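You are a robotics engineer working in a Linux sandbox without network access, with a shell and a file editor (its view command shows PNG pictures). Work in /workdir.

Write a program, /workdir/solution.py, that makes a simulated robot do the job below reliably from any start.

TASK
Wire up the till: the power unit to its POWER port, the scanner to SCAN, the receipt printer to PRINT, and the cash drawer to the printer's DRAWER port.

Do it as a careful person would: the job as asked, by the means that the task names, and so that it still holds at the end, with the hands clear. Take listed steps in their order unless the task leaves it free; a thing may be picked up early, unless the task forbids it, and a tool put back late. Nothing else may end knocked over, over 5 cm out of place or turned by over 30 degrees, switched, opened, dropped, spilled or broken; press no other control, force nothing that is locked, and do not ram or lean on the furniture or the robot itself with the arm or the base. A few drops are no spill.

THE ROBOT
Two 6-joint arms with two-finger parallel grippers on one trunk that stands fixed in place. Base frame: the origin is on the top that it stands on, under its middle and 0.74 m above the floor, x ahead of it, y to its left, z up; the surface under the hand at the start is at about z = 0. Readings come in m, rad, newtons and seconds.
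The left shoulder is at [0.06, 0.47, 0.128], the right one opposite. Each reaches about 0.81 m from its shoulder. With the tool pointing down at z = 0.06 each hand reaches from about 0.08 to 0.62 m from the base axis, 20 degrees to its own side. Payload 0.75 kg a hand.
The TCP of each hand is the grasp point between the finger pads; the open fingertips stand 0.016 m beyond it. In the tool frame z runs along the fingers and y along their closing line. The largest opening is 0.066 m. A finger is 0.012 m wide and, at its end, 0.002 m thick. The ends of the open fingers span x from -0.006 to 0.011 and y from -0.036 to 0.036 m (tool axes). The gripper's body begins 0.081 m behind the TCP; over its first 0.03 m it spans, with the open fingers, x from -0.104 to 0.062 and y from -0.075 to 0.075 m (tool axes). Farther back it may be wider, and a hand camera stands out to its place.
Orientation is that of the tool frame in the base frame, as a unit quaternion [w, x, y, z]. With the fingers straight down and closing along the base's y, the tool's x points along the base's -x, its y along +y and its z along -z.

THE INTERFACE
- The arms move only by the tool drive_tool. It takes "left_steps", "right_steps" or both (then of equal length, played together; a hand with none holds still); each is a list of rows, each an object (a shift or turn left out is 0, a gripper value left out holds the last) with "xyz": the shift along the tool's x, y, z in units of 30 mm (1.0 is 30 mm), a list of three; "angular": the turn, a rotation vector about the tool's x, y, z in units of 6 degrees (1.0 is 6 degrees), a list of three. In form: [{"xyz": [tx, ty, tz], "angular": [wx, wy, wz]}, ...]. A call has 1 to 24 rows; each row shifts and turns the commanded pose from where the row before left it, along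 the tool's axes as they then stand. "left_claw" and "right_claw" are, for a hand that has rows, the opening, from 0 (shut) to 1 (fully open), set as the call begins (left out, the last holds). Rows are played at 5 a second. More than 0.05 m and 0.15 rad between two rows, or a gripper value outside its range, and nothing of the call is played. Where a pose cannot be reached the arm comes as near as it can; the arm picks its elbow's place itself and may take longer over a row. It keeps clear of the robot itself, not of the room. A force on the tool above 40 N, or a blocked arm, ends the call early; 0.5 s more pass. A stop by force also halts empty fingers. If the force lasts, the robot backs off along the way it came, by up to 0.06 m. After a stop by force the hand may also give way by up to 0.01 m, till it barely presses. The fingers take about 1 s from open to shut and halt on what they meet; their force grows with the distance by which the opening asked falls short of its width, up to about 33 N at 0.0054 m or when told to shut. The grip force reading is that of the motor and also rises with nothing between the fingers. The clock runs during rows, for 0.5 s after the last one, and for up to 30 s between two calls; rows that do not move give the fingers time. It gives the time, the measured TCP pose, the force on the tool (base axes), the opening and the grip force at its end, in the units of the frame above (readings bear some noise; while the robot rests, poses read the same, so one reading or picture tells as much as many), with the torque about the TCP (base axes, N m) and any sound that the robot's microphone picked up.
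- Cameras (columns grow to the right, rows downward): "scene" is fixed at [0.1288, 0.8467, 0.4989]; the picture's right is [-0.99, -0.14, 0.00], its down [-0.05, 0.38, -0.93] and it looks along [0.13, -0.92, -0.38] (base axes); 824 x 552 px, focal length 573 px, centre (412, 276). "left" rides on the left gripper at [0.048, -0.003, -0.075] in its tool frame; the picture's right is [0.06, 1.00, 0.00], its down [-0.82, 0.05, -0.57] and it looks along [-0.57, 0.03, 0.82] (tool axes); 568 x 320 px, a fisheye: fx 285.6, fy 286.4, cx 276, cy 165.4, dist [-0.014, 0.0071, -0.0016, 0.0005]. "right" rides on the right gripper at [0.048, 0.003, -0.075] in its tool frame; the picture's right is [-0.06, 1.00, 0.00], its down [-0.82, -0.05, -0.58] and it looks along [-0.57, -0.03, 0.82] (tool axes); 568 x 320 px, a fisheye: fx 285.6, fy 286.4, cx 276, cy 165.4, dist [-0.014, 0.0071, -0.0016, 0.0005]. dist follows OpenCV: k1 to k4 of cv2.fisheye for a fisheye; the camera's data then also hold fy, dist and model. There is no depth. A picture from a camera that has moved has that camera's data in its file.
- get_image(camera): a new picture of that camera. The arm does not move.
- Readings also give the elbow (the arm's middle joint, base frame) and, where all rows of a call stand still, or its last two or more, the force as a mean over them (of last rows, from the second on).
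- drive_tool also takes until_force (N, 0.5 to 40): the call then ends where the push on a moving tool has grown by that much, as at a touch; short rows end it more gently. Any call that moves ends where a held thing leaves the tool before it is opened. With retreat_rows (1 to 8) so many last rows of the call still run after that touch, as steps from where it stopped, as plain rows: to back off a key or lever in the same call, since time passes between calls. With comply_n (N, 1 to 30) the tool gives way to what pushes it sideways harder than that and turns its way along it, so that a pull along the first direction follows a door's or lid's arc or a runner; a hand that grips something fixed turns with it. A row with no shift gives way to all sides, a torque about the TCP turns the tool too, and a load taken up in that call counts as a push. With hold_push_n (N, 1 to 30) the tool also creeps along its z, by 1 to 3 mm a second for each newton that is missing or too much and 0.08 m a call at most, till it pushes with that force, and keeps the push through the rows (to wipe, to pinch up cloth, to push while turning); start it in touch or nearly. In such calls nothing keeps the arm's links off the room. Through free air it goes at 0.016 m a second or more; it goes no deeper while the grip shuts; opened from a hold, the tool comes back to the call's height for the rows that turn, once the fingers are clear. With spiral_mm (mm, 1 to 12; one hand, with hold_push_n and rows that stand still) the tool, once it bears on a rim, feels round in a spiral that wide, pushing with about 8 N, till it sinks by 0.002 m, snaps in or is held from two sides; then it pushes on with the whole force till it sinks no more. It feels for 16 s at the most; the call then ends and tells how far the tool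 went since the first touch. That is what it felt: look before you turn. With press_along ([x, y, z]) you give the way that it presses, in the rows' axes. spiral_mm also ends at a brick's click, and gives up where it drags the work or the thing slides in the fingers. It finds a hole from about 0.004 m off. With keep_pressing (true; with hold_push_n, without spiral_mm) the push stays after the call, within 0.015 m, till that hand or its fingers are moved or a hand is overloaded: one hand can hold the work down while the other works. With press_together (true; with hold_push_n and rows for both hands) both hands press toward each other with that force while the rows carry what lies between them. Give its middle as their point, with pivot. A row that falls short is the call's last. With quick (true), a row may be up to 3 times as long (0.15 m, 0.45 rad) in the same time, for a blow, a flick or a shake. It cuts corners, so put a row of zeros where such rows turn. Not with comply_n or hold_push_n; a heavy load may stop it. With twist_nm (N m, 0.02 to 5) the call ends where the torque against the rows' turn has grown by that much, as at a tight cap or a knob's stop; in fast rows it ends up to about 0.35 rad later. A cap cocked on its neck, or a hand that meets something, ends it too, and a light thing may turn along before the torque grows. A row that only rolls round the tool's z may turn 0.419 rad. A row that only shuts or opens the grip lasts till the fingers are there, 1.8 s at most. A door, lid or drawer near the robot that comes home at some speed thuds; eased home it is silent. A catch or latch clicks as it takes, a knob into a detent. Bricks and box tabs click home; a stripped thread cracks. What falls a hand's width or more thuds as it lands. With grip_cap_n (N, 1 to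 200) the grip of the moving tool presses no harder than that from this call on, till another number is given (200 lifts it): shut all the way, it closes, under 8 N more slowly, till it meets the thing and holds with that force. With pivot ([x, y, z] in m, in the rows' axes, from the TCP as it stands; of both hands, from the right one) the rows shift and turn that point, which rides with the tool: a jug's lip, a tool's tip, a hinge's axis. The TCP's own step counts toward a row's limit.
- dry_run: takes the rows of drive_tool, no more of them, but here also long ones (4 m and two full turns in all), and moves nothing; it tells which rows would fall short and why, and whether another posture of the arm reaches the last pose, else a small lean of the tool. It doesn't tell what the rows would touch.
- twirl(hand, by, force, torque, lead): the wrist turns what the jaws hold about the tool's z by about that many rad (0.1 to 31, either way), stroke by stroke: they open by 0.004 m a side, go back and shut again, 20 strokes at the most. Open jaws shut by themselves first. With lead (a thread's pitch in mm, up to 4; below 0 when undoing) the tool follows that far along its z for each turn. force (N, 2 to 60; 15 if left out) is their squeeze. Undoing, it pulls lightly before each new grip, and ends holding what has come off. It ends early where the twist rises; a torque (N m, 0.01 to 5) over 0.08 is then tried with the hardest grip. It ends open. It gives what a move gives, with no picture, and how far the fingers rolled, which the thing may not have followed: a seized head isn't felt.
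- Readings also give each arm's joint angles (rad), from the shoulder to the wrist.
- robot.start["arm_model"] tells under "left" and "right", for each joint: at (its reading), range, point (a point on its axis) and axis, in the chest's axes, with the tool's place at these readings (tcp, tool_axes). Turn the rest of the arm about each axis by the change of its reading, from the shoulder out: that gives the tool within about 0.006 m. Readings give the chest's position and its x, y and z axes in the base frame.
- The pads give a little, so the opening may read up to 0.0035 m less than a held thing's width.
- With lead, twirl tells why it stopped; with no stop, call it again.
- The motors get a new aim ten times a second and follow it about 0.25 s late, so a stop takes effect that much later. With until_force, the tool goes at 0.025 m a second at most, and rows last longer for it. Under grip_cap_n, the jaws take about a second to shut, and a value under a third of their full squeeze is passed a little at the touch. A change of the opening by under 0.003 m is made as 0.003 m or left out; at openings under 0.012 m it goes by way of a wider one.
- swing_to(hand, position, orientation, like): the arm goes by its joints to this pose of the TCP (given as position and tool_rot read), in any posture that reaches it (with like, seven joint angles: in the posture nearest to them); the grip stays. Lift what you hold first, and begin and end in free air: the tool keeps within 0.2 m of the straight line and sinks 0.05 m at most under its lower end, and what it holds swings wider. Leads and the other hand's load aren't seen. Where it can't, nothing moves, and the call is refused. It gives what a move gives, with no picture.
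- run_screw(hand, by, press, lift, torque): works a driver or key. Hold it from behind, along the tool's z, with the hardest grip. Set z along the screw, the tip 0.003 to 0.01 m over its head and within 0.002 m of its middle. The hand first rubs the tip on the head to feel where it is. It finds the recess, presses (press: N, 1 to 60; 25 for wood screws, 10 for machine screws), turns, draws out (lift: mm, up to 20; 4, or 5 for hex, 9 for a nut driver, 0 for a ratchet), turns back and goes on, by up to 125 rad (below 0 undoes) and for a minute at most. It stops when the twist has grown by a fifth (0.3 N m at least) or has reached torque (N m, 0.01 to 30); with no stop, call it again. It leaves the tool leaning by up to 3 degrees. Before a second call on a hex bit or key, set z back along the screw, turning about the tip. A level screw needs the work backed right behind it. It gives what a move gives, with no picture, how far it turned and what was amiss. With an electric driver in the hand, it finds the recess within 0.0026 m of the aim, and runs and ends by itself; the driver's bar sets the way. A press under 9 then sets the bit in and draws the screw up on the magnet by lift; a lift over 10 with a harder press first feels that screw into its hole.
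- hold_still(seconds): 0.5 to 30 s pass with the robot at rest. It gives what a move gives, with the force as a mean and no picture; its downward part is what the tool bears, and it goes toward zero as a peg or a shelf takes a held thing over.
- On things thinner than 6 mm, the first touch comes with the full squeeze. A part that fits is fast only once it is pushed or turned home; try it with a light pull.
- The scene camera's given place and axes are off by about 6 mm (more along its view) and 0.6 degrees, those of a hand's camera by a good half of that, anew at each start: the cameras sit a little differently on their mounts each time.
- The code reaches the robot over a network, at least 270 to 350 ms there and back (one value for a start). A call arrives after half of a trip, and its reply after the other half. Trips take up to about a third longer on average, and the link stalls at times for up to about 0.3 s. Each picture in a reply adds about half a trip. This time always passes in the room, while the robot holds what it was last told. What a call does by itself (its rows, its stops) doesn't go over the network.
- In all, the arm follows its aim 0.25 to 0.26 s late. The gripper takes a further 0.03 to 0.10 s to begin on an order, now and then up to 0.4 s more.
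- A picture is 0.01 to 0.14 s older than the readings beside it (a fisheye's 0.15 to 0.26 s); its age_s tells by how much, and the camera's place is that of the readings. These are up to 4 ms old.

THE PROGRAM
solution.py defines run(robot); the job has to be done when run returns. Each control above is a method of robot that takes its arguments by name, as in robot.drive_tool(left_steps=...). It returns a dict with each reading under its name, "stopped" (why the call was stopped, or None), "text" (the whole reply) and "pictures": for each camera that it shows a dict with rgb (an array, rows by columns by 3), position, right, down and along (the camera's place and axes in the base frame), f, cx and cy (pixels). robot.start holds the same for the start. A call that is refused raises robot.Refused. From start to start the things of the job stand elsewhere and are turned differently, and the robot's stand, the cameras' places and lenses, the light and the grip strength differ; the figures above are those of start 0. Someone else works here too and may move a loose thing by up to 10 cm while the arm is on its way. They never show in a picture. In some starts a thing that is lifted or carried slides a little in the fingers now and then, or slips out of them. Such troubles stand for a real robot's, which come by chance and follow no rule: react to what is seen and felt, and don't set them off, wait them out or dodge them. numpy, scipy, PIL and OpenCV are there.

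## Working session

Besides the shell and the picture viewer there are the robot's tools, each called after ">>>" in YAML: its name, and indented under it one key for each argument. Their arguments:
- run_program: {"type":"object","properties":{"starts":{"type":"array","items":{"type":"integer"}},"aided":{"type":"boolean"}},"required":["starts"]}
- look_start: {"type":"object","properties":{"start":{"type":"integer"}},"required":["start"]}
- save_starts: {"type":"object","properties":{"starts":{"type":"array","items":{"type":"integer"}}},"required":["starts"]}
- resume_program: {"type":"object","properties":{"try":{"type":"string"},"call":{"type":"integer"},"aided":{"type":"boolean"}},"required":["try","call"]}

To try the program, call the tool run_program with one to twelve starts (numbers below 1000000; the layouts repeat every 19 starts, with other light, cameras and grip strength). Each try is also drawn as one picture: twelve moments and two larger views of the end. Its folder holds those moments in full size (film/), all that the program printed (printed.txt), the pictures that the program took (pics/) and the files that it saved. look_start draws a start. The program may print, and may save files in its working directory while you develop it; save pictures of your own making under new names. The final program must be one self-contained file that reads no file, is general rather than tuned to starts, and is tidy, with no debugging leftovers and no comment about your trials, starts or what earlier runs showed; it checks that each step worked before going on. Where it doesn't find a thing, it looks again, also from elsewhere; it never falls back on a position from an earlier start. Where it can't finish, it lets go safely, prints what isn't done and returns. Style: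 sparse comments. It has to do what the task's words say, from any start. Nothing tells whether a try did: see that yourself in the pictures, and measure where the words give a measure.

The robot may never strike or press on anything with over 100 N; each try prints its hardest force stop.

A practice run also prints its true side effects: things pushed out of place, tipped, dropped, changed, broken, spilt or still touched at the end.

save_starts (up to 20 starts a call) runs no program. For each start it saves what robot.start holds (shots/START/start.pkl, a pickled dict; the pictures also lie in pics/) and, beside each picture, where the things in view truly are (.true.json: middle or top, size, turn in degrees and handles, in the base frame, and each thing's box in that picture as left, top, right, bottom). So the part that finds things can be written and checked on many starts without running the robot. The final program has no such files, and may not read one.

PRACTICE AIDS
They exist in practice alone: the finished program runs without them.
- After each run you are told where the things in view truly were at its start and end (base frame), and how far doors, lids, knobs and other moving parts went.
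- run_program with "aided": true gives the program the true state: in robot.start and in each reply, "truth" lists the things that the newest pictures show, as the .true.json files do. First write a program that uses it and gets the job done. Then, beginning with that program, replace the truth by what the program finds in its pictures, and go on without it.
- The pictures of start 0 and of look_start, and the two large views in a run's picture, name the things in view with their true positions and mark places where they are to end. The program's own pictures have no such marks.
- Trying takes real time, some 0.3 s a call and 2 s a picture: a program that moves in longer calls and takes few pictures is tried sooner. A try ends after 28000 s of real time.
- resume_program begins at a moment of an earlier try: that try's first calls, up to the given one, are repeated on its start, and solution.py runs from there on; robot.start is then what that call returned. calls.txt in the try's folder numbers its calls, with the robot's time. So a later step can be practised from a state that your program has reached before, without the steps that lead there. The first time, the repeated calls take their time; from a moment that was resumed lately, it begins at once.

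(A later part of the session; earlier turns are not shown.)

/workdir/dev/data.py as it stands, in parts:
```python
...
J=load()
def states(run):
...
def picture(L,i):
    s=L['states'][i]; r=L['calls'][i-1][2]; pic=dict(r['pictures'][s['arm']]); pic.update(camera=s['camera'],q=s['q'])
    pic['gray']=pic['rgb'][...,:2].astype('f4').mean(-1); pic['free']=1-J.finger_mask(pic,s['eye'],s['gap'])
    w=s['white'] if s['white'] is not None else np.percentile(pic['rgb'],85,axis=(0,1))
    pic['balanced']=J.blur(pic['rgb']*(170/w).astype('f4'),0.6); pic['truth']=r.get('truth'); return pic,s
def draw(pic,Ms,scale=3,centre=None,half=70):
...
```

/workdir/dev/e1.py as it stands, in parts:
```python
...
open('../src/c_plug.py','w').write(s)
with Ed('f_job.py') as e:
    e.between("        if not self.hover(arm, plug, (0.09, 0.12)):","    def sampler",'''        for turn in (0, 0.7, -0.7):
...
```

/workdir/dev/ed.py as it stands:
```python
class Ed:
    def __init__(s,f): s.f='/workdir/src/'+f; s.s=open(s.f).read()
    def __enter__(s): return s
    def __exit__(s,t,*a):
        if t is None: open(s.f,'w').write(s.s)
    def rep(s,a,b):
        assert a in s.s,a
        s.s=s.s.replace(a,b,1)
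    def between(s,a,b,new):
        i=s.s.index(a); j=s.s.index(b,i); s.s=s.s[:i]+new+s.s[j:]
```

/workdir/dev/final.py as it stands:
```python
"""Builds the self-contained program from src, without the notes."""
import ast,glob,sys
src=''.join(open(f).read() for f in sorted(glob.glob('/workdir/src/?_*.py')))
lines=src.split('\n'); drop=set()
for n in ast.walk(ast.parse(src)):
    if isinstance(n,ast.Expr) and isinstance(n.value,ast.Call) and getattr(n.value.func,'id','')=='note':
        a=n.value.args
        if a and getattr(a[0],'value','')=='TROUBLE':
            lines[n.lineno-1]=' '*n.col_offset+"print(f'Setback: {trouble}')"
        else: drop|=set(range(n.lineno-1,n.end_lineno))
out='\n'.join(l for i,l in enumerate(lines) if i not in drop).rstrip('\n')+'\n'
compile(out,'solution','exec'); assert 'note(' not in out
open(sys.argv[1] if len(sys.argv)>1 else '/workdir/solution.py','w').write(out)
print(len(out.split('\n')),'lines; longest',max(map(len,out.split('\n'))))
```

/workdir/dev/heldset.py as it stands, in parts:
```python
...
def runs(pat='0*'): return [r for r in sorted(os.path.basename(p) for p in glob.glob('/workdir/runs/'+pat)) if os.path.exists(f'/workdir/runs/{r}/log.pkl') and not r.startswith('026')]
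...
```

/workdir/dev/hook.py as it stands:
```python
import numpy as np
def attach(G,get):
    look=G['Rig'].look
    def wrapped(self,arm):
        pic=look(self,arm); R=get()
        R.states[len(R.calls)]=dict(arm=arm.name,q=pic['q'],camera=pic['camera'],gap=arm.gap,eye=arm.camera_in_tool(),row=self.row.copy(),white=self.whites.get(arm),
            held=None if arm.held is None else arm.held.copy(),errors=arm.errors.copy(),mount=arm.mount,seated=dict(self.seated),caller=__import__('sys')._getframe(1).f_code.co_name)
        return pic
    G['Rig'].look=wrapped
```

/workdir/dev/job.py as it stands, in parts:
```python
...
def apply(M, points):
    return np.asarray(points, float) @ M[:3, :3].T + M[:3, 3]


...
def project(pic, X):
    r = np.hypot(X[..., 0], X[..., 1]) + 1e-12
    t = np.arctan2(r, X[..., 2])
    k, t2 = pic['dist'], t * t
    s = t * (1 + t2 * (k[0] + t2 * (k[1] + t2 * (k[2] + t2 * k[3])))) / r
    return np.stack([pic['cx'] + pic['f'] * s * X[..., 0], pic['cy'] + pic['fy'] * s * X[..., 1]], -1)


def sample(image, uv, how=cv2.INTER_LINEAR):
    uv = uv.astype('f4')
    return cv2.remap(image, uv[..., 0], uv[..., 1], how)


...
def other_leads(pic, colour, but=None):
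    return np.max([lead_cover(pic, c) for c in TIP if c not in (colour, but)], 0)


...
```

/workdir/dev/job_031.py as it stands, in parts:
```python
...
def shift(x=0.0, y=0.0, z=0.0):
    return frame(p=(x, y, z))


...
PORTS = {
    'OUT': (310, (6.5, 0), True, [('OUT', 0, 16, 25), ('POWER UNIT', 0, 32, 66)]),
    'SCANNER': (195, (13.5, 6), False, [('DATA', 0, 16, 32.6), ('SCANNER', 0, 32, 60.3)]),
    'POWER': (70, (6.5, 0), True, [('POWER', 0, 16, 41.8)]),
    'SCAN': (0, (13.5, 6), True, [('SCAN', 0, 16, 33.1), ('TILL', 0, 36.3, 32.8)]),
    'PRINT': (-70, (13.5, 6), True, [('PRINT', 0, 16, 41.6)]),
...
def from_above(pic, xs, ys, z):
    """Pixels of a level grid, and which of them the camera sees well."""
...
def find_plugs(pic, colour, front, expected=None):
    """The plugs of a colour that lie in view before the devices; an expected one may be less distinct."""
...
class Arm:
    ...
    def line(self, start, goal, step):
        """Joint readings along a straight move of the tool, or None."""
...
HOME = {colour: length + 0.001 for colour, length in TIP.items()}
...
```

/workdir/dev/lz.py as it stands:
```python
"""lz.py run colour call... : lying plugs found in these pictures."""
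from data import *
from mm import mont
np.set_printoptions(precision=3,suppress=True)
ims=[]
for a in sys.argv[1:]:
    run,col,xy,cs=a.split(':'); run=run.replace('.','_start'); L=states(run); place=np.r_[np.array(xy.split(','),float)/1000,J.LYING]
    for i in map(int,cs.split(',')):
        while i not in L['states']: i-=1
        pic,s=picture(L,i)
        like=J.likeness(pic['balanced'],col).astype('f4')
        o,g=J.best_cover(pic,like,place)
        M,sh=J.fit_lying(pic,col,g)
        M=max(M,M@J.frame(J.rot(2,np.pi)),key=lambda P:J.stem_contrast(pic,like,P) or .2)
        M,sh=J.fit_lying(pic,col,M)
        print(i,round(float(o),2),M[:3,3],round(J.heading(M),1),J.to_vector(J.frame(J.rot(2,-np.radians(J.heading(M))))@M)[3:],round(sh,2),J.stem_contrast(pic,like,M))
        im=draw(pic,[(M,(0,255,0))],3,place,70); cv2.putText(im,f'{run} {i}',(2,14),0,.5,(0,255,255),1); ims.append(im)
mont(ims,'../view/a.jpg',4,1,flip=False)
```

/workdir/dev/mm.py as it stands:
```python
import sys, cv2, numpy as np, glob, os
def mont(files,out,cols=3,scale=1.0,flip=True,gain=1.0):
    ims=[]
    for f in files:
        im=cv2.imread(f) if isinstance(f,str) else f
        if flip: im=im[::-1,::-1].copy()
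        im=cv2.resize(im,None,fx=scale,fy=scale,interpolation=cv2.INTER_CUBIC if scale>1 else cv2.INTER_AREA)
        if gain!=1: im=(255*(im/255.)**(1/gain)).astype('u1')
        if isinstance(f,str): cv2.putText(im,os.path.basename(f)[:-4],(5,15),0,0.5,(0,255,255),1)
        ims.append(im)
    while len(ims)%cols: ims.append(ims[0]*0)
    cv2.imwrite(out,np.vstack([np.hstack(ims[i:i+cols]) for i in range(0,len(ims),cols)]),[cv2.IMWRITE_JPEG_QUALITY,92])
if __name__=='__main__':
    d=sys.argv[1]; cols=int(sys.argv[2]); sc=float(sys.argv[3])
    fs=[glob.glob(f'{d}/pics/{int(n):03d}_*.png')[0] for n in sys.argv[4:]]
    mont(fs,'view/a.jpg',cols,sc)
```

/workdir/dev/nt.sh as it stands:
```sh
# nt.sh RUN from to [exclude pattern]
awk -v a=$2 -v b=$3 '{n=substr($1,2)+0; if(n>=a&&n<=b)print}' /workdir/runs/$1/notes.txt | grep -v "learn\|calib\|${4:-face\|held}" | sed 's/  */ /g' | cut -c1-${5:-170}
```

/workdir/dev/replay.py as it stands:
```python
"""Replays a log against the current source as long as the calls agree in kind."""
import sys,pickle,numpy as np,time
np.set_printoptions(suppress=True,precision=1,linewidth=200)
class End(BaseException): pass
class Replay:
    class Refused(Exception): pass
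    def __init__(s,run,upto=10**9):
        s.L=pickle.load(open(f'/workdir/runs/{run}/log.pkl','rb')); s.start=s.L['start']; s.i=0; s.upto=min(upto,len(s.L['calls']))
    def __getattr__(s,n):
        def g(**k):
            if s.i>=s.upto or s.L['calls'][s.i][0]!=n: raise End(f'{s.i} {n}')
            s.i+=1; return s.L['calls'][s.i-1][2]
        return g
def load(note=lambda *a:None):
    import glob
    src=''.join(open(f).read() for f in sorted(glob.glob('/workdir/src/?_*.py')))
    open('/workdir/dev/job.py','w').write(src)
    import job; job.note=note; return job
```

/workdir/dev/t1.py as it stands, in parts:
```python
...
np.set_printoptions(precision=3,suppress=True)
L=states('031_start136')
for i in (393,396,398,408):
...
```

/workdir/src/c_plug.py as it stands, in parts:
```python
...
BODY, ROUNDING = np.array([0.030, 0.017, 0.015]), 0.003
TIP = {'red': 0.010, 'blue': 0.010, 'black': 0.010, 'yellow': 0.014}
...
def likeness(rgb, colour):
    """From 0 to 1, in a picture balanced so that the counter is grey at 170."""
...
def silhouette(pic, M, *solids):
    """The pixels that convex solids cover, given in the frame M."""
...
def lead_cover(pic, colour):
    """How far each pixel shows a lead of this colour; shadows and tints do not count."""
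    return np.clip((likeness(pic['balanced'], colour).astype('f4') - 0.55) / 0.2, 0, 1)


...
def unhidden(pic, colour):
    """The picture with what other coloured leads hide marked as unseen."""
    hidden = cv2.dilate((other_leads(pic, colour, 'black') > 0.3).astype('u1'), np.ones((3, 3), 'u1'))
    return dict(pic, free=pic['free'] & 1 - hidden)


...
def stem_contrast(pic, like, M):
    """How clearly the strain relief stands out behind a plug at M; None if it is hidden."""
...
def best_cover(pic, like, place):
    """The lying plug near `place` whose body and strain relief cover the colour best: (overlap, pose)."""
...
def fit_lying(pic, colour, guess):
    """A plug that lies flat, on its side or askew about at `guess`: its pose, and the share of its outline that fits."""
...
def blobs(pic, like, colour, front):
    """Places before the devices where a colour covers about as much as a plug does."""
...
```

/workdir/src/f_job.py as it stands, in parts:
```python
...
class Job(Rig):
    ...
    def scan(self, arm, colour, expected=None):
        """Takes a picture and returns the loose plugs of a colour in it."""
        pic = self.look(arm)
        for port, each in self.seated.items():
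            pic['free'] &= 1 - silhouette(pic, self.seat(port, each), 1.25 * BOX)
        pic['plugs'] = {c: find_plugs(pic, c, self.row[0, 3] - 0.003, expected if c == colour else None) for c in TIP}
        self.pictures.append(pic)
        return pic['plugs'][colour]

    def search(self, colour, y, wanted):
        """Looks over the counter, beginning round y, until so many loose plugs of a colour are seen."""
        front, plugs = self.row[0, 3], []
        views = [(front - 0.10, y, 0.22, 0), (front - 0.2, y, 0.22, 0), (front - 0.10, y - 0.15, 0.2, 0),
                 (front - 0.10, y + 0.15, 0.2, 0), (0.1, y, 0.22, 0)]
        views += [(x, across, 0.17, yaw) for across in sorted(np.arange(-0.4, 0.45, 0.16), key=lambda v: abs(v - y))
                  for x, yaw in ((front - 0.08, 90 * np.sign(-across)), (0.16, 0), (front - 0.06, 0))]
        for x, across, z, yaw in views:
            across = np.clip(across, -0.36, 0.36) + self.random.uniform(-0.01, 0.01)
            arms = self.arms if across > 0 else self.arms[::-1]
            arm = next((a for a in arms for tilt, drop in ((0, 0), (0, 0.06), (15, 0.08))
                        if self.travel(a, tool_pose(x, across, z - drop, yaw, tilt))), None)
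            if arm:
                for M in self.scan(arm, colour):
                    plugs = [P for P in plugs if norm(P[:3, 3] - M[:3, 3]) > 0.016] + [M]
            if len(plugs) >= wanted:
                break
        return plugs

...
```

```bash
cat /tmp/bash_jobs.1000/2ee8a5b632af/std*
```

```text
real	18m13.181s
user	17m44.658s
sys	0m10.658s
971 old; 26 new; 53 lost 515.4817831516266 569.6622128486633
```

View /workdir/view/a.jpg

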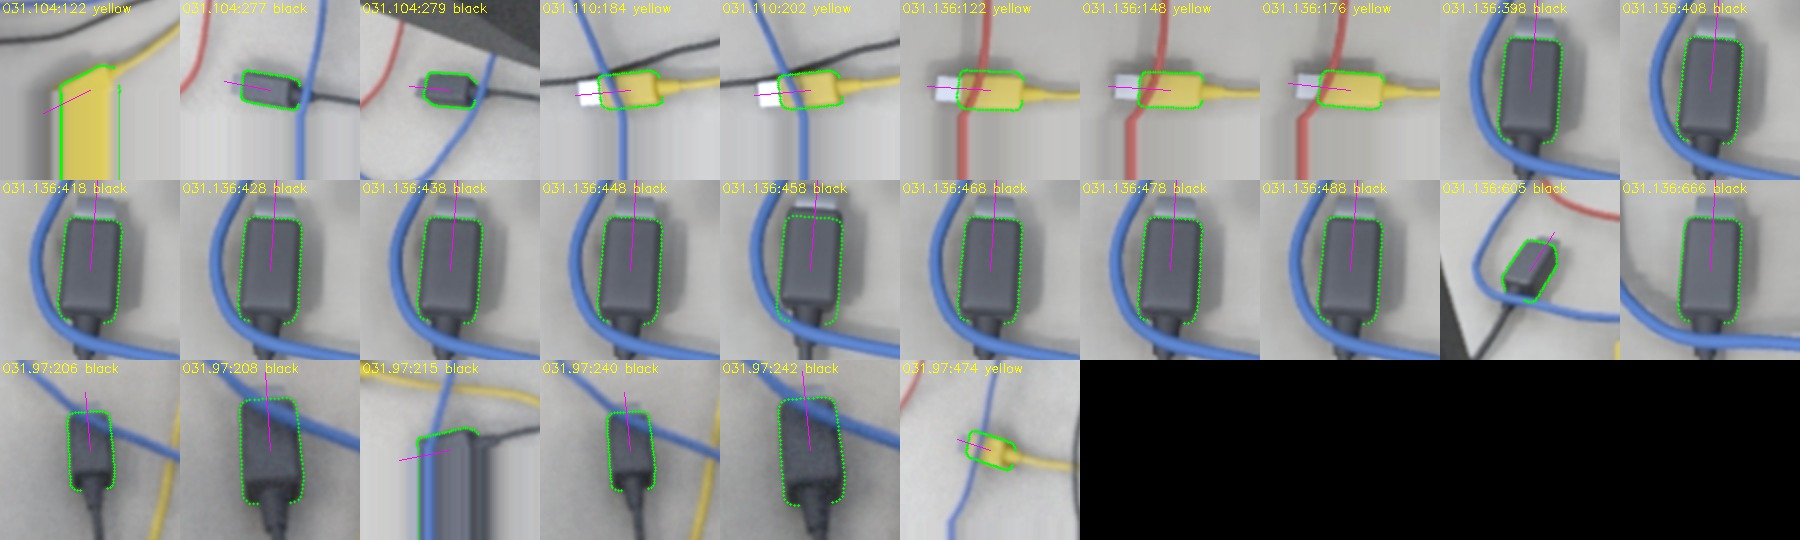

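View /workdir/view/b.jpg

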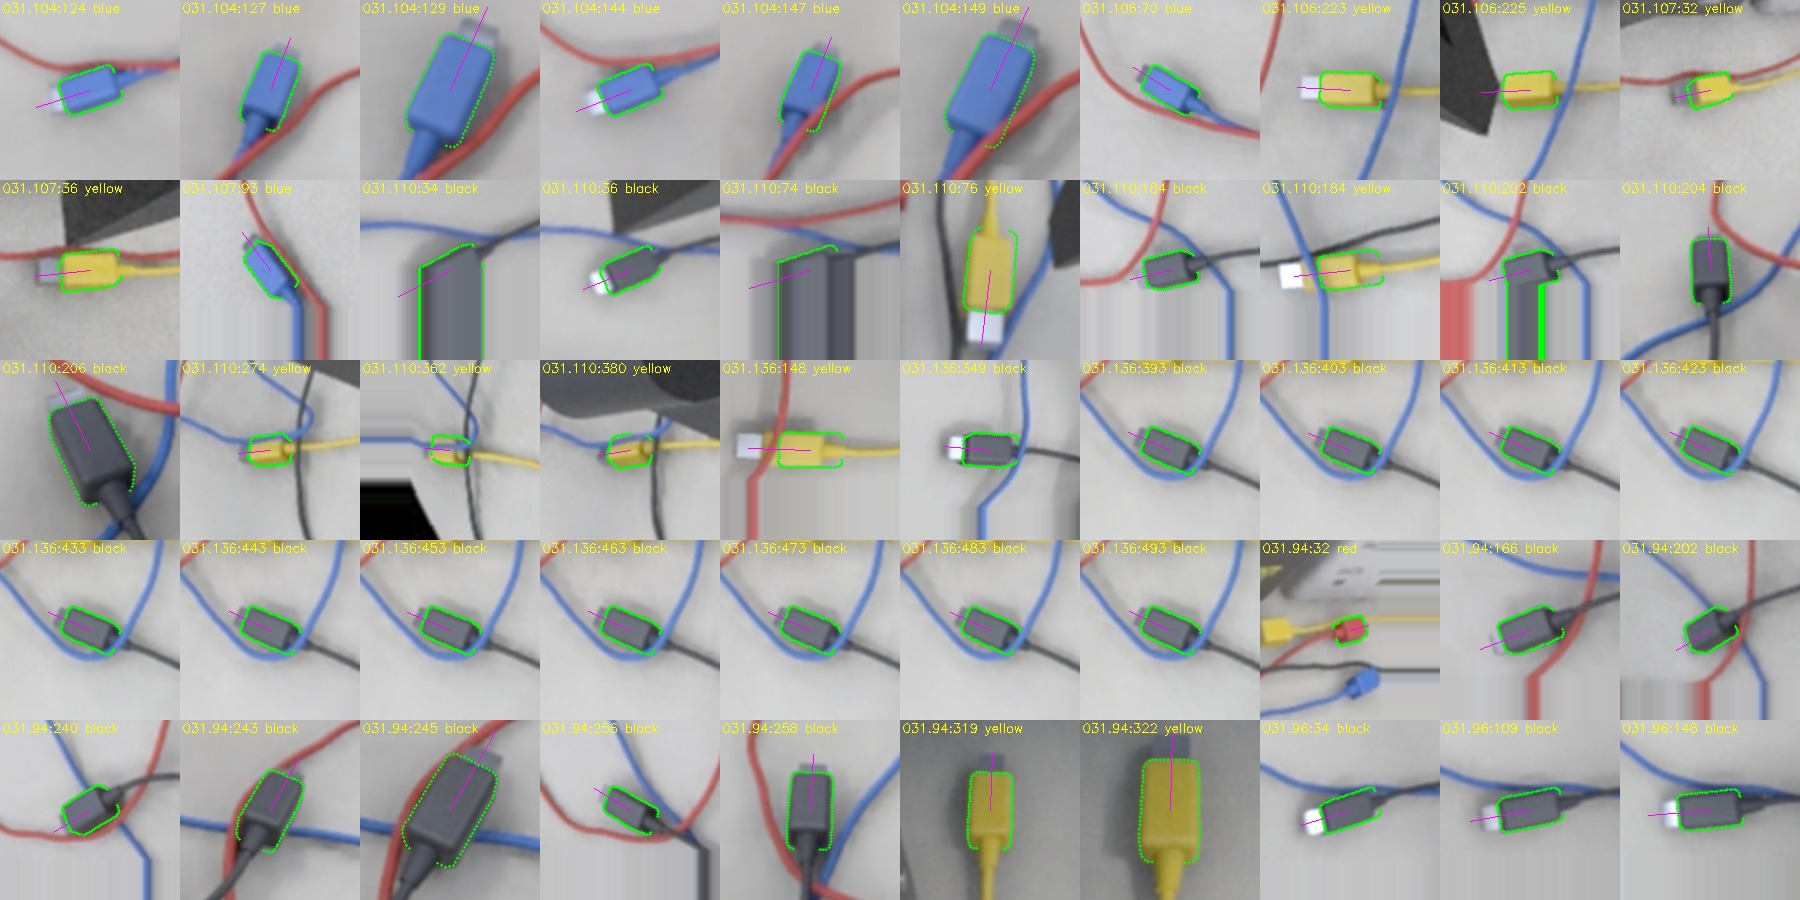

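```bash
cd /workdir/dev; cat > e2.py <<'E'
from ed import Ed
with Ed('c_plug.py') as e:
    e.between('def stem_contrast','def best_cover','''def stem_contrast(pic, like, M):
    """How clearly the strain relief stands out behind a plug at M; None if it is hidden."""
    X = inv(pic['camera']) @ M
    axis = apply(X, np.outer(np.linspace(-0.020, -0.040, 15), [1, 0, 0]))
    across = np.cross(X[:3, 0], X[:3, 3])
    uv = project(pic, axis + np.array([0, -0.0058, 0.0058])[:, None, None] * across / norm(across))
    seen = np.flatnonzero(sample(pic['free'], uv, cv2.INTER_NEAREST)[0])[:8]
    middle, left, right = sample(like, uv)[:, seen]
    return np.mean(middle - 0.7 * np.minimum(left, right) - 0.3 * np.maximum(left, right)) if len(seen) > 2 else None


''')
E
PYTHONPATH=. python3 e2.py; cat > t4.py <<'E'
from data import *
np.set_printoptions(precision=3,suppress=True)
L=states('031_start94'); pic,s=picture(L,322); c='yellow'
like=J.likeness(pic['balanced'],c).astype('f4')
pl=list(J.blobs(pic,like,c,s['row'][0,3]-.003)); print(pl)
u=J.unhidden(pic,c)
for p in pl:
    o,g=J.best_cover(u,like,p); M,sh=J.fit_lying(u,c,g); print(o,M[:3,3],sh,J.stem_contrast(u,like,M))
cv2.imwrite('../view/a.jpg',np.hstack([np.clip(pic['balanced'],0,255)[...,::-1],np.dstack([255*u['free'],255*J.lead_cover(pic,'black'),255*J.lead_cover(pic,'red')])]).astype('u1'))
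E
python3 t4.py
```

```text
[]
```

View /workdir/view/a.jpg

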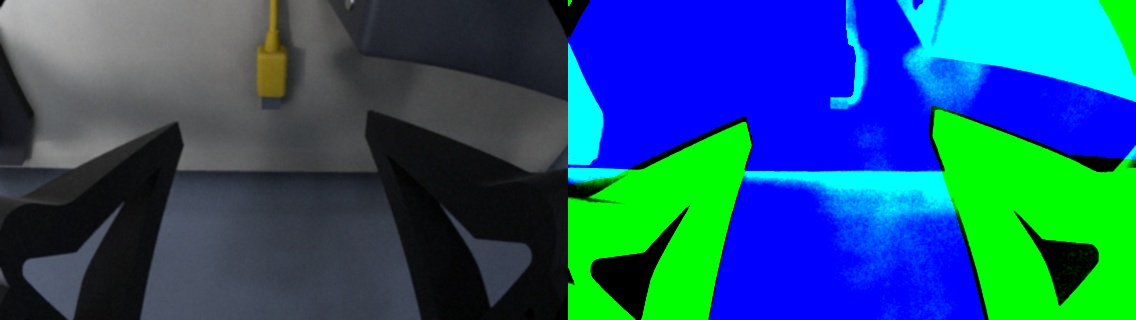

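```bash
cd /workdir/dev; cat > t4.py <<'E'
from data import *
import job_031 as O
np.set_printoptions(precision=3,suppress=True)
L=states('031_start94'); pic,s=picture(L,322); c='yellow'; front=s['row'][0,3]-.003
print(front,[M[:3,3] for M in O.find_plugs(pic,c,front)])
like=J.likeness(pic['balanced'],c).astype('f4')
xs, ys = np.arange(-0.06, front, 0.0015), np.arange(-0.62, 0.62, 0.0015)
uv, seen = J.from_above(pic, xs, ys, J.LYING)
area=((J.sample(like, uv) > .5) & seen).astype('u1')
crossed = cv2.dilate((J.sample(J.other_leads(pic, c), uv) > 0.3).astype('u1'), np.ones((3, 3), 'u1'))
a2=area|crossed & cv2.morphologyEx(area, cv2.MORPH_CLOSE, np.ones((6, 6), 'u1'))
for a in (area,a2):
    d=0.0015*cv2.distanceTransform(a,cv2.DIST_L2,5); print(d.max(),cv2.connectedComponentsWithStats((d>.0058).astype('u1'))[2])
cv2.imwrite('../view/a.jpg',np.vstack([area,crossed,a2])*255)
E
python3 t4.py; sh nt.sh 031_start94 312 326 'face' 200
```

```text
0.38350392135016254 [array([ 0.373, -0.482,  0.004])]
0.009 [[     0      0    827    296 244681]
 [    84    286     20      6    111]]
0.0195 [[     0      0    827    296 244597]
 [    84    286     23     10    195]]
[313] port PRINT
[313] home False [-0. -0.2 -0.2 -0.6 10.6 4.8] 48 0.7059
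[317] options [(18.9, 'l', [0.362, -0.031], 91, 'DRAWER'), (10.7, 'r', [0.362, -0.031], 91, 'DRAWER'), (23.2, 'l', [0.373, -0.483], -84, 'LOCK'), (10.1, 'r', [0.373, -0.483], -84, 'LOCK')]
[322] grasp yellow LOCK right [ 372.9 -481.7 4.5] -88.98 7.345 [-101. 16. 8.]
[322] detour 5.127 0
[325] hover [-0.4 -0.1 1.1 1.8 11.8 -6.2] 1
```

```bash
cd /workdir/dev; cat > e3.py <<'E'
from ed import Ed
with Ed('c_plug.py') as e:
    e.rep("cv2.MORPH_CLOSE, np.ones((6, 6), 'u1'))","cv2.MORPH_CLOSE, np.ones((7, 7), 'u1'), borderValue=0)")
E
PYTHONPATH=. python3 e3.py; cat > cmpf.py <<'E'
"""cmpf.py tag runs... : old against new plug finder on the scan pictures."""
from data import *
from mm import mont
import job_031 as O, time
O.note=lambda *a:None
cv2.setNumThreads(1)
new,lost=[],[]; n=0
for run in sys.argv[2:]:
    run=run.replace('.','_start'); L=states(run); f=f'/tmp/old_{run}.pkl'; old=pickle.load(open(f,'rb')) if os.path.exists(f) else {}
    for i,s in L['states'].items():
        if s['caller']!='scan' or (run=='031_start136' and i>410 and i<500): continue
        pic,_=picture(L,i); front=s['row'][0,3]-.003
        for port,each in s['seated'].items():
            seat=s['row']@J.shift(y=J.PORTS[port][0]/1000)@J.shift(J.HOME[each]-J.TIP[each]-J.BODY[0]/2)
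            pic['free']&=1-J.silhouette(pic,seat,1.25*J.BOX)
        for c in J.TIP:
            if (i,c) not in old: old[i,c]=O.find_plugs(pic,c,front)
            A=old[i,c]; B=J.find_plugs(pic,c,front); n+=len(A)
            for X,Y,out in ((B,A,new),(A,B,lost)):
                for M in X:
                    if not any(J.norm((M-P)[:3,3])<.008 and M[:3,0]@P[:3,0]>.9 for P in Y):
                        im=draw(pic,[(M,(0,255,0))],2,M[:3,3],45)
                        a,b=[(J.project(pic,J.apply(J.inv(pic['camera'])@M,p))) for p in ((0,0,0),(.03,0,0))]
                        cv2.line(im,(90,90),tuple((90-2*(b-a)).astype(int).tolist()),(255,0,255),1)
                        cv2.putText(im,f'{run[:3]}.{run[9:]}:{i} {c}',(2,12),0,.42,(0,255,255),1); out.append(im)
    pickle.dump(old,open(f,'wb'))
print(n,'old;',len(new),'new;',len(lost),'lost')
pickle.dump((new,lost),open(f'/tmp/cmp_{sys.argv[1]}.pkl','wb'))
E
cat > cmpv.py <<'E'
import pickle,sys
from mm import mont
a,b=[pickle.load(open(f'/tmp/cmp_{t}.pkl','rb')) for t in 'ab']
mont((a[0]+b[0])[:60],'../view/a.jpg',10,1,flip=False); mont((a[1]+b[1])[:50],'../view/b.jpg',10,1,flip=False)
E
export OMP_NUM_THREADS=1 OPENBLAS_NUM_THREADS=1; python3 cmpf.py a 031.104 031.110 031.106 & sleep 3; python3 cmpf.py b 031.136 031.94 031.107; wait; python3 cmpv.py
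```

```text
241 old; 19 new; 2 lost
207 old; 26 new; 3 lost
```

View /workdir/view/a.jpg

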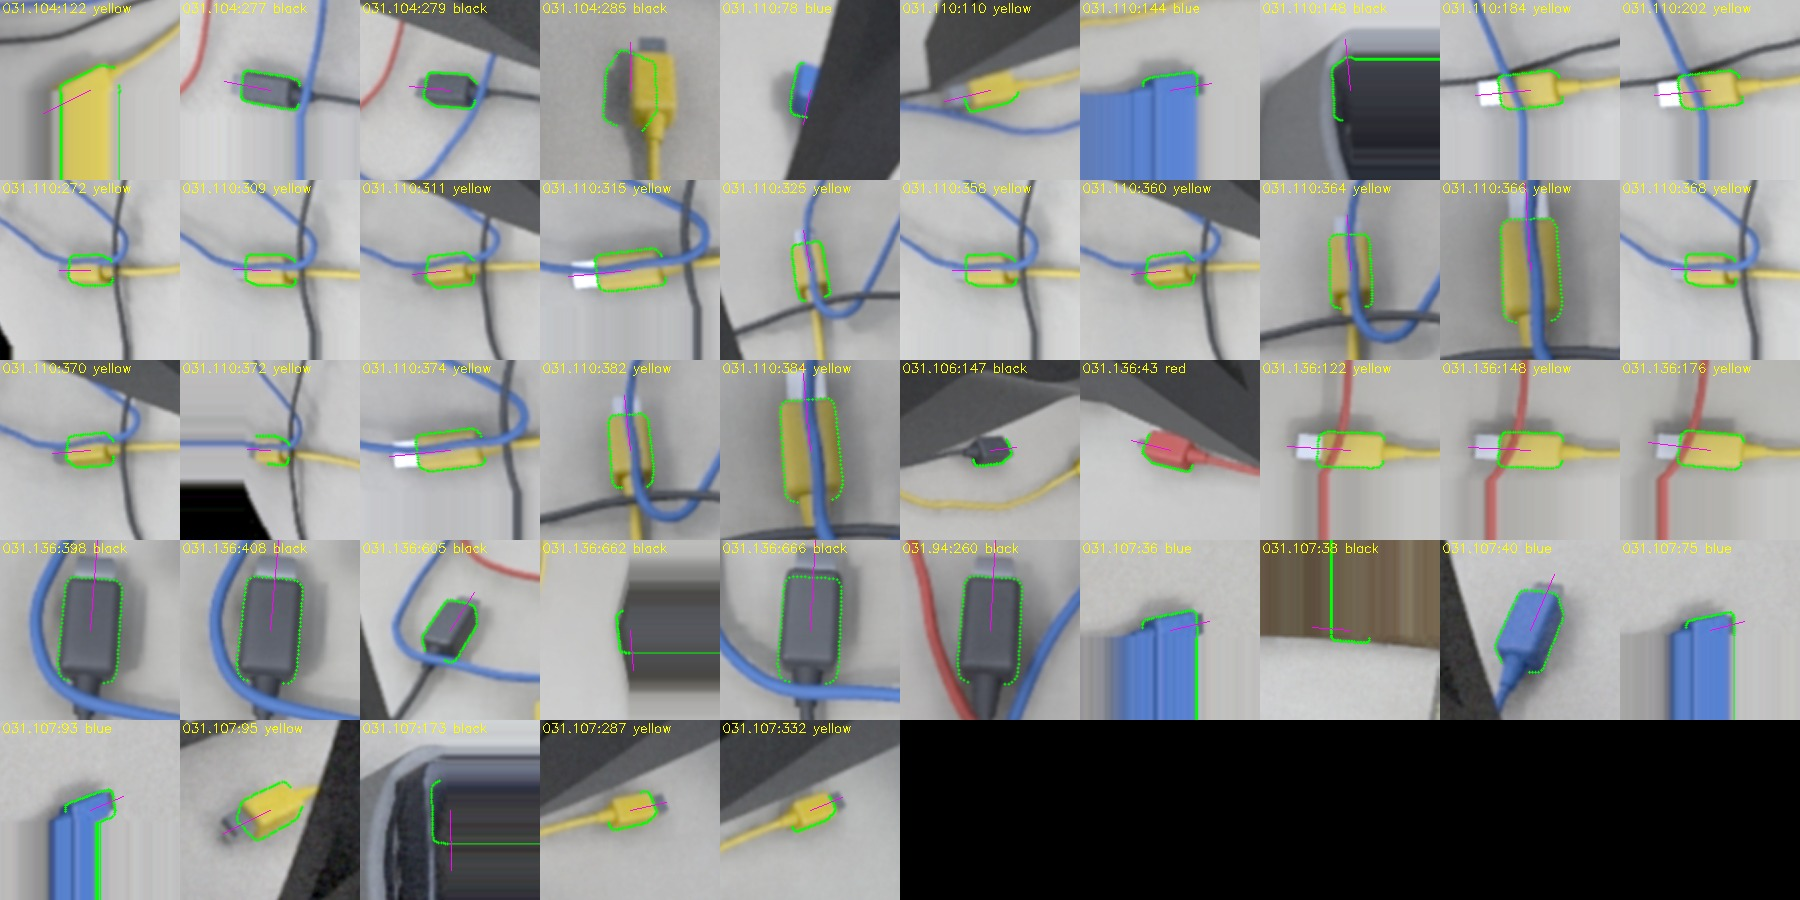

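View /workdir/view/b.jpg

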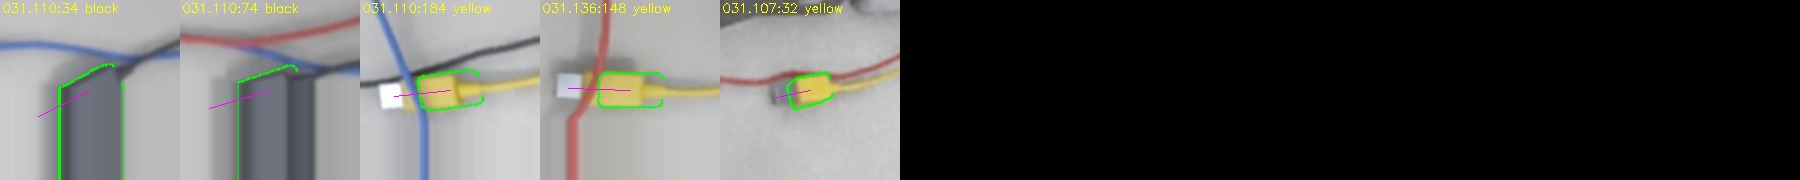

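```bash
cd /workdir/dev; cat > e4.py <<'E'
from ed import Ed
with Ed('c_plug.py') as e:
    e.rep("return dict(pic, free=pic['free'] & 1 - hidden)","return dict(pic, free=pic['free'] & 1 - hidden, in_view=pic['free'])")
    e.rep("    seen = np.flatnonzero(sample(pic['free'], uv, cv2.INTER_NEAREST)[0])[:8]\n",
          "    free, in_view = (sample(pic[mask], uv, cv2.INTER_NEAREST) for mask in ('free', 'in_view'))\n    seen = np.flatnonzero(free[0] & in_view.all(0))[:8]\n")
with Ed('f_job.py') as e:
    e.between("        pic['plugs'] = {c: find_plugs","    def search",'''        plugs = {c: find_plugs(pic, c, self.row[0, 3] - 0.003, expected if c == colour else None) for c in TIP}
        # A black plug in the place of a coloured one is its shadow.
        coloured = plugs['red'] + plugs['blue'] + plugs['yellow']
        plugs['black'] = [M for M in plugs['black'] if all(norm((M - P)[:3, 3]) > 0.014 for P in coloured)]
        self.pictures.append(dict(pic, plugs=plugs))
        return plugs[colour]

''')
E
PYTHONPATH=. python3 e4.py; sed -i "s/J.stem_contrast(pic,like,/J.stem_contrast(J.unhidden(pic,col),like,/g" lz.py
export OMP_NUM_THREADS=1 OPENBLAS_NUM_THREADS=1; python3 cmpf.py a 031.104 031.110 031.106 031.96 & sleep 3; python3 cmpf.py b 031.136 031.94 031.107 031.97; wait; python3 cmpv.py
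```

```text
351 old; 14 new; 3 lost
296 old; 21 new; 3 lost
```

```bash
cd /workdir/dev; python3 -c "
import cv2,numpy as np
a,b=cv2.imread('../view/a.jpg'),cv2.imread('../view/b.jpg'); cv2.imwrite('../view/a.jpg',np.vstack([a,b]))"
```

```text
(no output)
```

View /workdir/view/a.jpg

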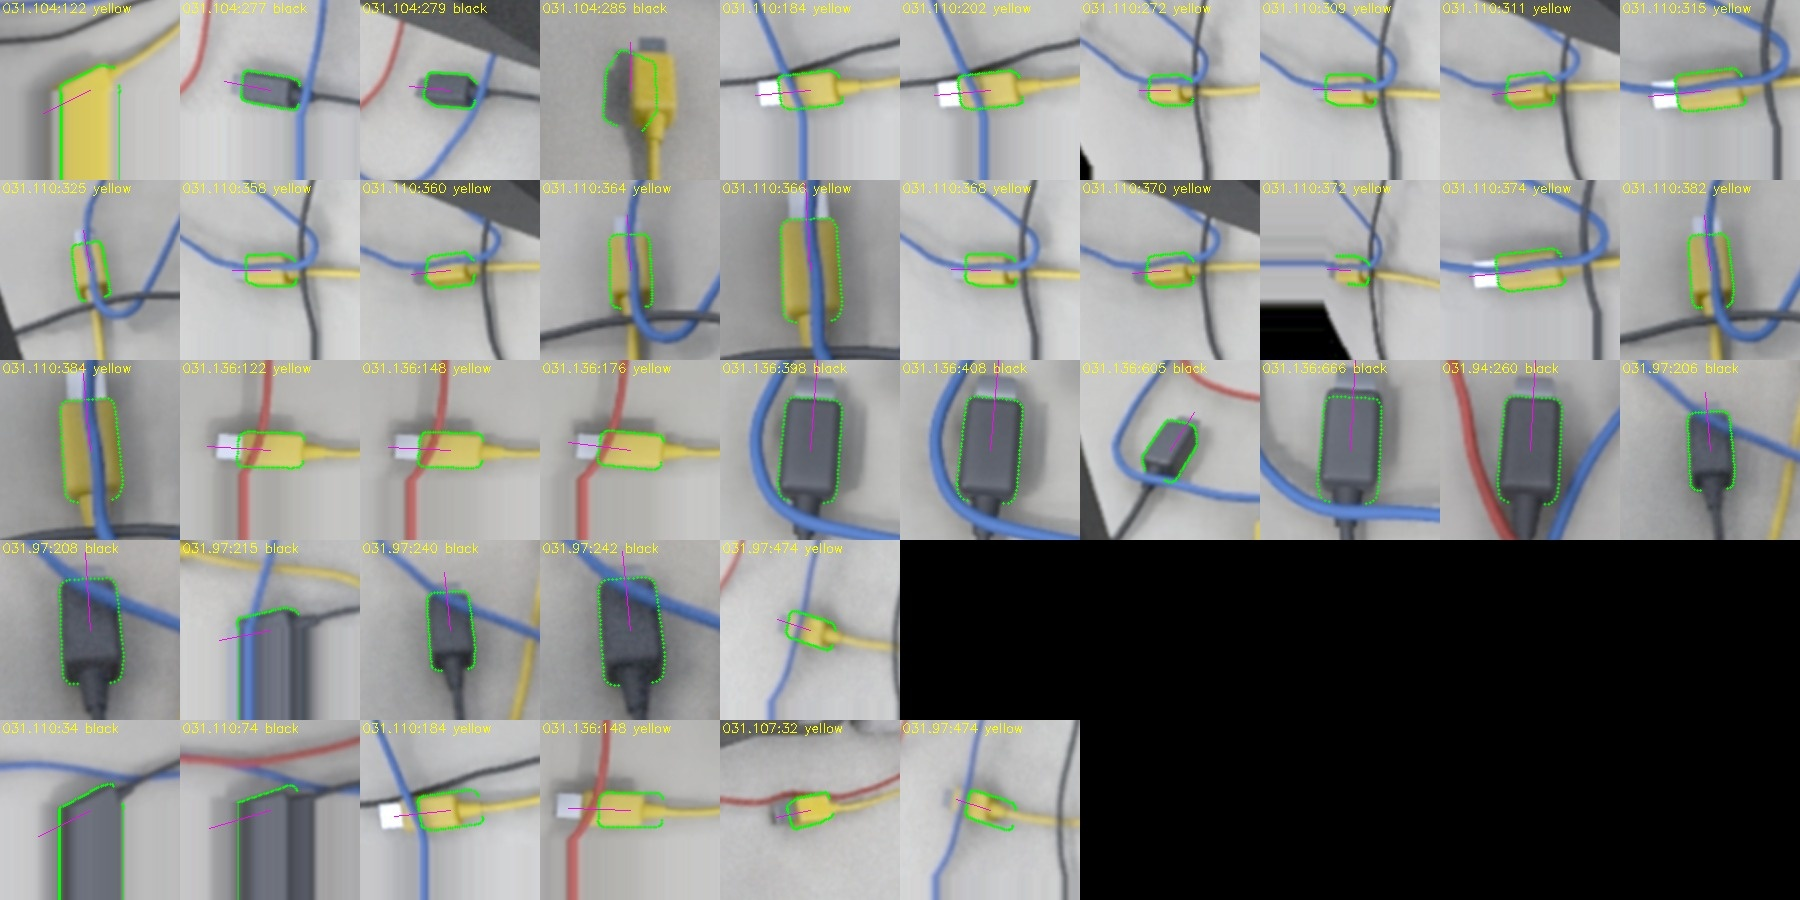

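```bash
cd /workdir; cat src/b_face.py; python3 dev/final.py /tmp/f.py; awk 'length>120' /tmp/f.py | wc -l; awk 'length>130' /tmp/f.py | wc -l
```

```text
# ---------------------------------------------------------------- the devices' faces
# Row frame: origin at the SCAN port, x into the devices, y to the left, z up.


def arc(x, y, a, b, start, end):
    t = np.radians(np.linspace(start, end, 13))
    return list(zip(x + a * np.cos(t), y + b * np.sin(t)))


CAP = 688
GLYPHS = {
    ' ': (278, []),
    'A': (722, [[(75, 0), (345, CAP), (377, CAP), (647, 0)], [(190, 230), (532, 230)]]),
    'C': (722, [arc(378, 344, 265, 296, 32, 328)]),
    'D': (722, [[(140, 55), (140, 633)] + arc(340, 344, 268, 289, 90, -90) + [(140, 55)]]),
    'E': (667, [[(560, 633), (140, 633), (140, 55), (570, 55)], [(140, 350), (525, 350)]]),
    'H': (722, [[(140, 0), (140, CAP)], [(583, 0), (583, CAP)], [(140, 355), (583, 355)]]),
    'I': (278, [[(139, 0), (139, CAP)]]),
    'K': (722, [[(140, 0), (140, CAP)], [(590, CAP), (200, 300)], [(340, 390), (630, 0)]]),
    'L': (611, [[(140, CAP), (140, 55), (520, 55)]]),
    'N': (722, [[(130, 0), (130, CAP), (170, CAP), (555, 0), (590, 0), (590, CAP)]]),
    'O': (778, [arc(389, 344, 275, 296, 0, 180) + arc(389, 344, 275, 296, 180, 360)]),
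    'P': (667, [[(140, 0), (140, 633)] + arc(380, 465, 180, 168, 90, -90) + [(140, 297)]]),
    'R': (722, [[(140, 0), (140, 633)] + arc(410, 475, 185, 158, 90, -90) + [(140, 317)], [(400, 317), (610, 0)]]),
    'S': (667, [arc(333, 500, 205, 143, 15, 250) + arc(333, 195, 222, 150, 70, -165)]),
    'T': (611, [[(305, 0), (305, 633)], [(70, 633), (540, 633)]]),
    'U': (722, [[(132, CAP)] + arc(361, 270, 229, 222, 180, 360) + [(590, CAP)]]),
    'W': (944, [[(70, CAP), (255, 0), (472, CAP), (690, 0), (874, CAP)]]),
}

# In mm: place along the row, hole (height 0: round), dark housing, labels (text, y, z, width).
PORTS = {
    'OUT': (310, (6.5, 0), True, [('OUT', 0, 16, 25), ('POWER UNIT', 0, 32, 66)]),
    'SCANNER': (195, (13.5, 6), False, [('DATA', 0, 16, 32.6), ('SCANNER', 0, 32, 60.3)]),
    'POWER': (70, (6.5, 0), True, [('POWER', 0, 16, 41.8)]),
    'SCAN': (0, (13.5, 6), True, [('SCAN', 0, 16, 33.1), ('TILL', 0, 36.3, 32.8)]),
    'PRINT': (-70, (13.5, 6), True, [('PRINT', 0, 16, 41.6)]),
    'PRINTER': (-177, (13.5, 6), False, [('DATA', 0, 16, 32.6), ('RECEIPT PRINTER', -33, 48, 106.9)]),
    'DRAWER': (-243, (13, 9.5), False, [('DRAWER', 0, 16, 49.4)]),
    'LOCK': (-375, (13, 9.5), True, [('LOCK', 0, 16, 33.3), ('CASH DRAWER', -30, 36, 88.4)]),
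}
PORT_HEIGHT = 0.032
PLATE = (28.2, 20)
LEFT, RIGHT, TOP, BOTTOM, GRAIN = 55, -90, 60, -20, 0.5


@functools.lru_cache(None)
def drawing(port):
    """The expected look of the face round a port, and its cells (y, z, half width, half height)."""
    _, (width, height), dark, labels = PORTS[port]
    s = 4 / GRAIN
    image, cells = np.zeros((int((TOP - BOTTOM) * s), int((LEFT - RIGHT) * s)), 'u1'), []

    def pixel(y, z):
        return np.round(16 * (np.stack([LEFT - np.asarray(y), TOP - np.asarray(z)], -1) * s - 0.5)).astype('i4')

    def box(w, h, value):
        y, z = np.array([[1, 1, -1, -1], [1, -1, -1, 1]]) * [[w / 2 - 0.5 / s], [h / 2 - 0.5 / s]]
        cv2.fillConvexPoly(image, pixel(y, z), value, 8, 4)

    for text, y, z, w in labels:
        unit = w / sum(GLYPHS[c][0] for c in text)
        h, y, ink = CAP * unit, y + w / 2, np.zeros_like(image)
        for advance, strokes in map(GLYPHS.get, text):
            for stroke in map(np.array, strokes):
                line = pixel(y - stroke[:, 0] * unit, z + stroke[:, 1] * unit - h / 2)
                cv2.polylines(ink, [line], False, 255, round(122 * unit * s), 8, 4)
            if strokes:
                cells.append((y - advance * unit / 2, z, max(advance * unit / 2 + 1, 4), h / 2 + 1.5))
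            y -= advance * unit
        band = slice(round((TOP - z - h / 2) * s), round((TOP - z + h / 2) * s))
        image[band] |= ink[band]
    if dark:
        box(*PLATE, 255)
        cells += [(a * PLATE[0] / 2, b * (PLATE[1] / 2 - 1), 4.5, 4.5) for a in (1, -1) for b in (1, -1)]
        cells.append((0, PLATE[1] / 2, 6, 3.5))
    if height:
        box(width, height, 0 if dark else 255)
    else:
        cv2.circle(image, pixel(0, 0), int(16 * (width / 2 * s - 0.5)), 0 if dark else 255, -1, 8, 4)
    cells.append((0, 0, width / 2 + 3, (height or width) / 2 + 3))
    image = cv2.resize(image.astype('f4') / 255, None, fx=0.25, fy=0.25, interpolation=cv2.INTER_AREA)
    return (image if dark else 1 - image), cells


def dark_edges(port):
    """Strips of a port's face, in its frame, that can pass for the front edge of a black plug."""
    _, (width, height), dark, _ = PORTS[port]
    strips = [(width / 2 + 2, height / 2)] + [(PLATE[0] / 2 + 2, -PLATE[1] / 2)] * dark
    return [np.array([(0, y, z + dz) for y in (-half, half) for dz in (-1.5, 1.5)]) / 1000 for half, z in strips]


def head_on(pic, camera, x, ys, zs):
    """The picture as seen head-on in the upright plane at x, dithered so that no part is blank."""
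    Y, Z = np.meshgrid(ys, zs)
    uv = project(pic, apply(inv(camera), np.stack([np.full_like(Y, x), Y, Z], -1)))
    dither = np.random.default_rng(0).uniform(-0.5, 0.5, Y.shape).astype('f4')
    return sample(pic['gray'], uv, cv2.INTER_CUBIC) + dither


def correlate(image, pattern):
    return np.clip(np.nan_to_num(cv2.matchTemplate(image, pattern, cv2.TM_CCOEFF_NORMED)), -1, 1)


def match_cells(pic, camera, port, pad):
    """Finds a port's letters and corners within `pad` mm: (point, ray, weight matrix) for each."""
    origin = np.array([0, PORTS[port][0], 0]) / 1000
    seen = apply(inv(camera), origin)
    distance = norm(seen)
    if seen[2] < 0.41 * distance or distance > 0.42:
        return []
    pattern, cells = drawing(port)
    pixel = 1000 * distance / pic['f']
    pattern = blur(pattern, 0.9 * pixel / GRAIN / np.sqrt(max(-camera[0, 3] / distance, 0.3)))
    n, k = int(pad / GRAIN), int(2 / GRAIN)
    ys = LEFT - GRAIN * (np.arange(-n, pattern.shape[1] + n) + 0.5)
    zs = TOP - GRAIN * (np.arange(-n, pattern.shape[0] + n) + 0.5)
    image = head_on(pic, camera, 0, origin[1] + ys / 1000, zs / 1000)
    maps = []
    for y, z, a, b in cells:
        c0, c1, r0, r1 = (int(v / GRAIN) for v in (LEFT - y - a, LEFT - y + a, TOP - z - b, TOP - z + b))
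        maps.append(correlate(image[r0:r1 + 2 * n, c0:c1 + 2 * n], pattern[r0:r1, c0:c1]))
    votes = blur((np.clip(2 * np.array(maps) - 1, 0, 1) ** 2).sum(0), 1.0)
    if votes.max() < (1.6 if pad > 5 else 0.8):
        return []
    r0, c0 = np.maximum(np.array(np.unravel_index(votes.argmax(), votes.shape)) - k, 0)
    found = []
    for (y, z, _, _), scores in zip(cells, maps):
        w = scores[r0:r0 + 2 * k + 1, c0:c0 + 2 * k + 1]
        i, j = np.unravel_index(w.argmax(), w.shape)
        if w[i, j] < 0.78 or not (0 < i < w.shape[0] - 1 and 0 < j < w.shape[1] - 1):
            continue
        w = w[i - 1:i + 2, j - 1:j + 2]
        cross = (w[2, 0] + w[0, 2] - w[2, 2] - w[0, 0]) / 4
        curve = np.array([[2 * w[1, 1] - w[1, 2] - w[1, 0], cross], [cross, 2 * w[1, 1] - w[2, 1] - w[0, 1]]])
        if np.linalg.eigvalsh(curve)[0] < 1e-3:
            continue
        off = np.clip(inv(curve) @ [w[1, 2] - w[1, 0], w[2, 1] - w[0, 1]] / 2, -1, 1) + [c0 + j - n, r0 + i - n]
        point = origin + np.array([0, y, z]) / 1000
        ray = apply(inv(camera), point - np.r_[0, off] * GRAIN / 1000)
        spread = 0.02 * GRAIN ** 2 * (1.01 - w[1, 1]) * inv(curve) + (0.06 ** 2 + (0.12 * pixel) ** 2) * np.eye(2)
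        found.append((point, ray, 1000 * np.linalg.cholesky(inv(spread)).T))
    return found


def locate_camera(pic, guess, pad, sigma):
    """The camera's pose in the row frame: (pose, information from the picture, good cells) or None."""
    prior, v = np.repeat(sigma, 3) ** -2.0, np.zeros(6)
    for pad, slack in ((pad, 4), (4, 1), (2.5, 1)):
        found = [m for port in PORTS for m in match_cells(pic, guess @ from_vector(v), port, pad)]
        if len(found) < 4:
            return None
        points, rays, weights = map(np.array, zip(*found))

        def misses(v):
            camera = guess @ from_vector(v)
            d = rays @ camera[:3, :3].T
            hits = camera[:3, 3] - d * camera[0, 3] / d[:, :1]
            return np.einsum('nij,nj->ni', weights, (hits - points)[:, 1:]) / slack

        for _ in range(12):
            r, J = jacobian(misses, v)
            size = norm(r, axis=1)
            w = 1 / (1 + (size / max(2.0, 1.2 * np.median(size))) ** 2)
            information = np.einsum('n,nia,nib->ab', w, J, J)
            v = v - np.linalg.solve(information + np.diag(prior), np.einsum('n,nia,ni->a', w, J, r) + prior * v)
    return guess @ from_vector(v), information, int(np.sum(size < 3))


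def search_till(pic, camera):
    """Like locate_camera, but knowing only the camera's rough pose in the base frame."""
    def sharpen(image):
        return blur(image, 0.9) - blur(image, 2.5)

    parts = []
    for port in ('POWER', 'SCAN', 'PRINT'):
        pattern = sharpen(cv2.resize(drawing(port)[0], None, fx=GRAIN, fy=GRAIN, interpolation=cv2.INTER_AREA))
        for z, a, b in [(round(z), round(w / 2 + 3), 7) for _, _, z, w in PORTS[port][3]] + [(0, 17, 12)]:
            parts.append((pattern[TOP - z - b:TOP - z + b, LEFT - a:LEFT + a], 100 + PORTS[port][0] + a, z + b))
    (x, y, z), depth = camera[:3, 3], 0.25
    flat = head_on(pic, camera, x + depth, y + 0.3 - np.arange(600) / 1000, z + 0.1 - np.arange(600) / 1000)
    guesses = []
    for scale in np.exp(np.arange(*np.log([(0.25 - x) / depth, (0.47 - x) / depth]), 0.05)):
        for roll in np.radians((-6, -3, 0, 3, 6)):
            A = scale * rot(2, -roll)[:2, :2]
            image = sharpen(cv2.warpAffine(flat, np.c_[A, [300, 120 - 1000 * z] - A @ [300, 100]], (600, 150)))
            votes = np.zeros((200, 800), 'f4')
            for pattern, c, r in parts:
                m = np.maximum(correlate(image, pattern) - 0.45, 0) ** 2
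                votes[r:r + m.shape[0], c:c + m.shape[1]] += cv2.dilate(m, np.ones((5, 7)))
            r, c = np.unravel_index(votes.argmax(), votes.shape)
            place = (-scale * depth, (c - 400) / 1000, z - 0.12 + r / 1000)
            guesses.append((votes[r, c], frame(rot(0, -roll) @ camera[:3, :3], place)))
    guesses.sort(key=lambda g: -g[0])
    fits = [locate_camera(pic, guess, 8, (0.03, 0.07)) for _, guess in guesses[:4]]
    return max(filter(None, fits), key=lambda fit: fit[2], default=None)


1528 lines; longest 141
27
8
```

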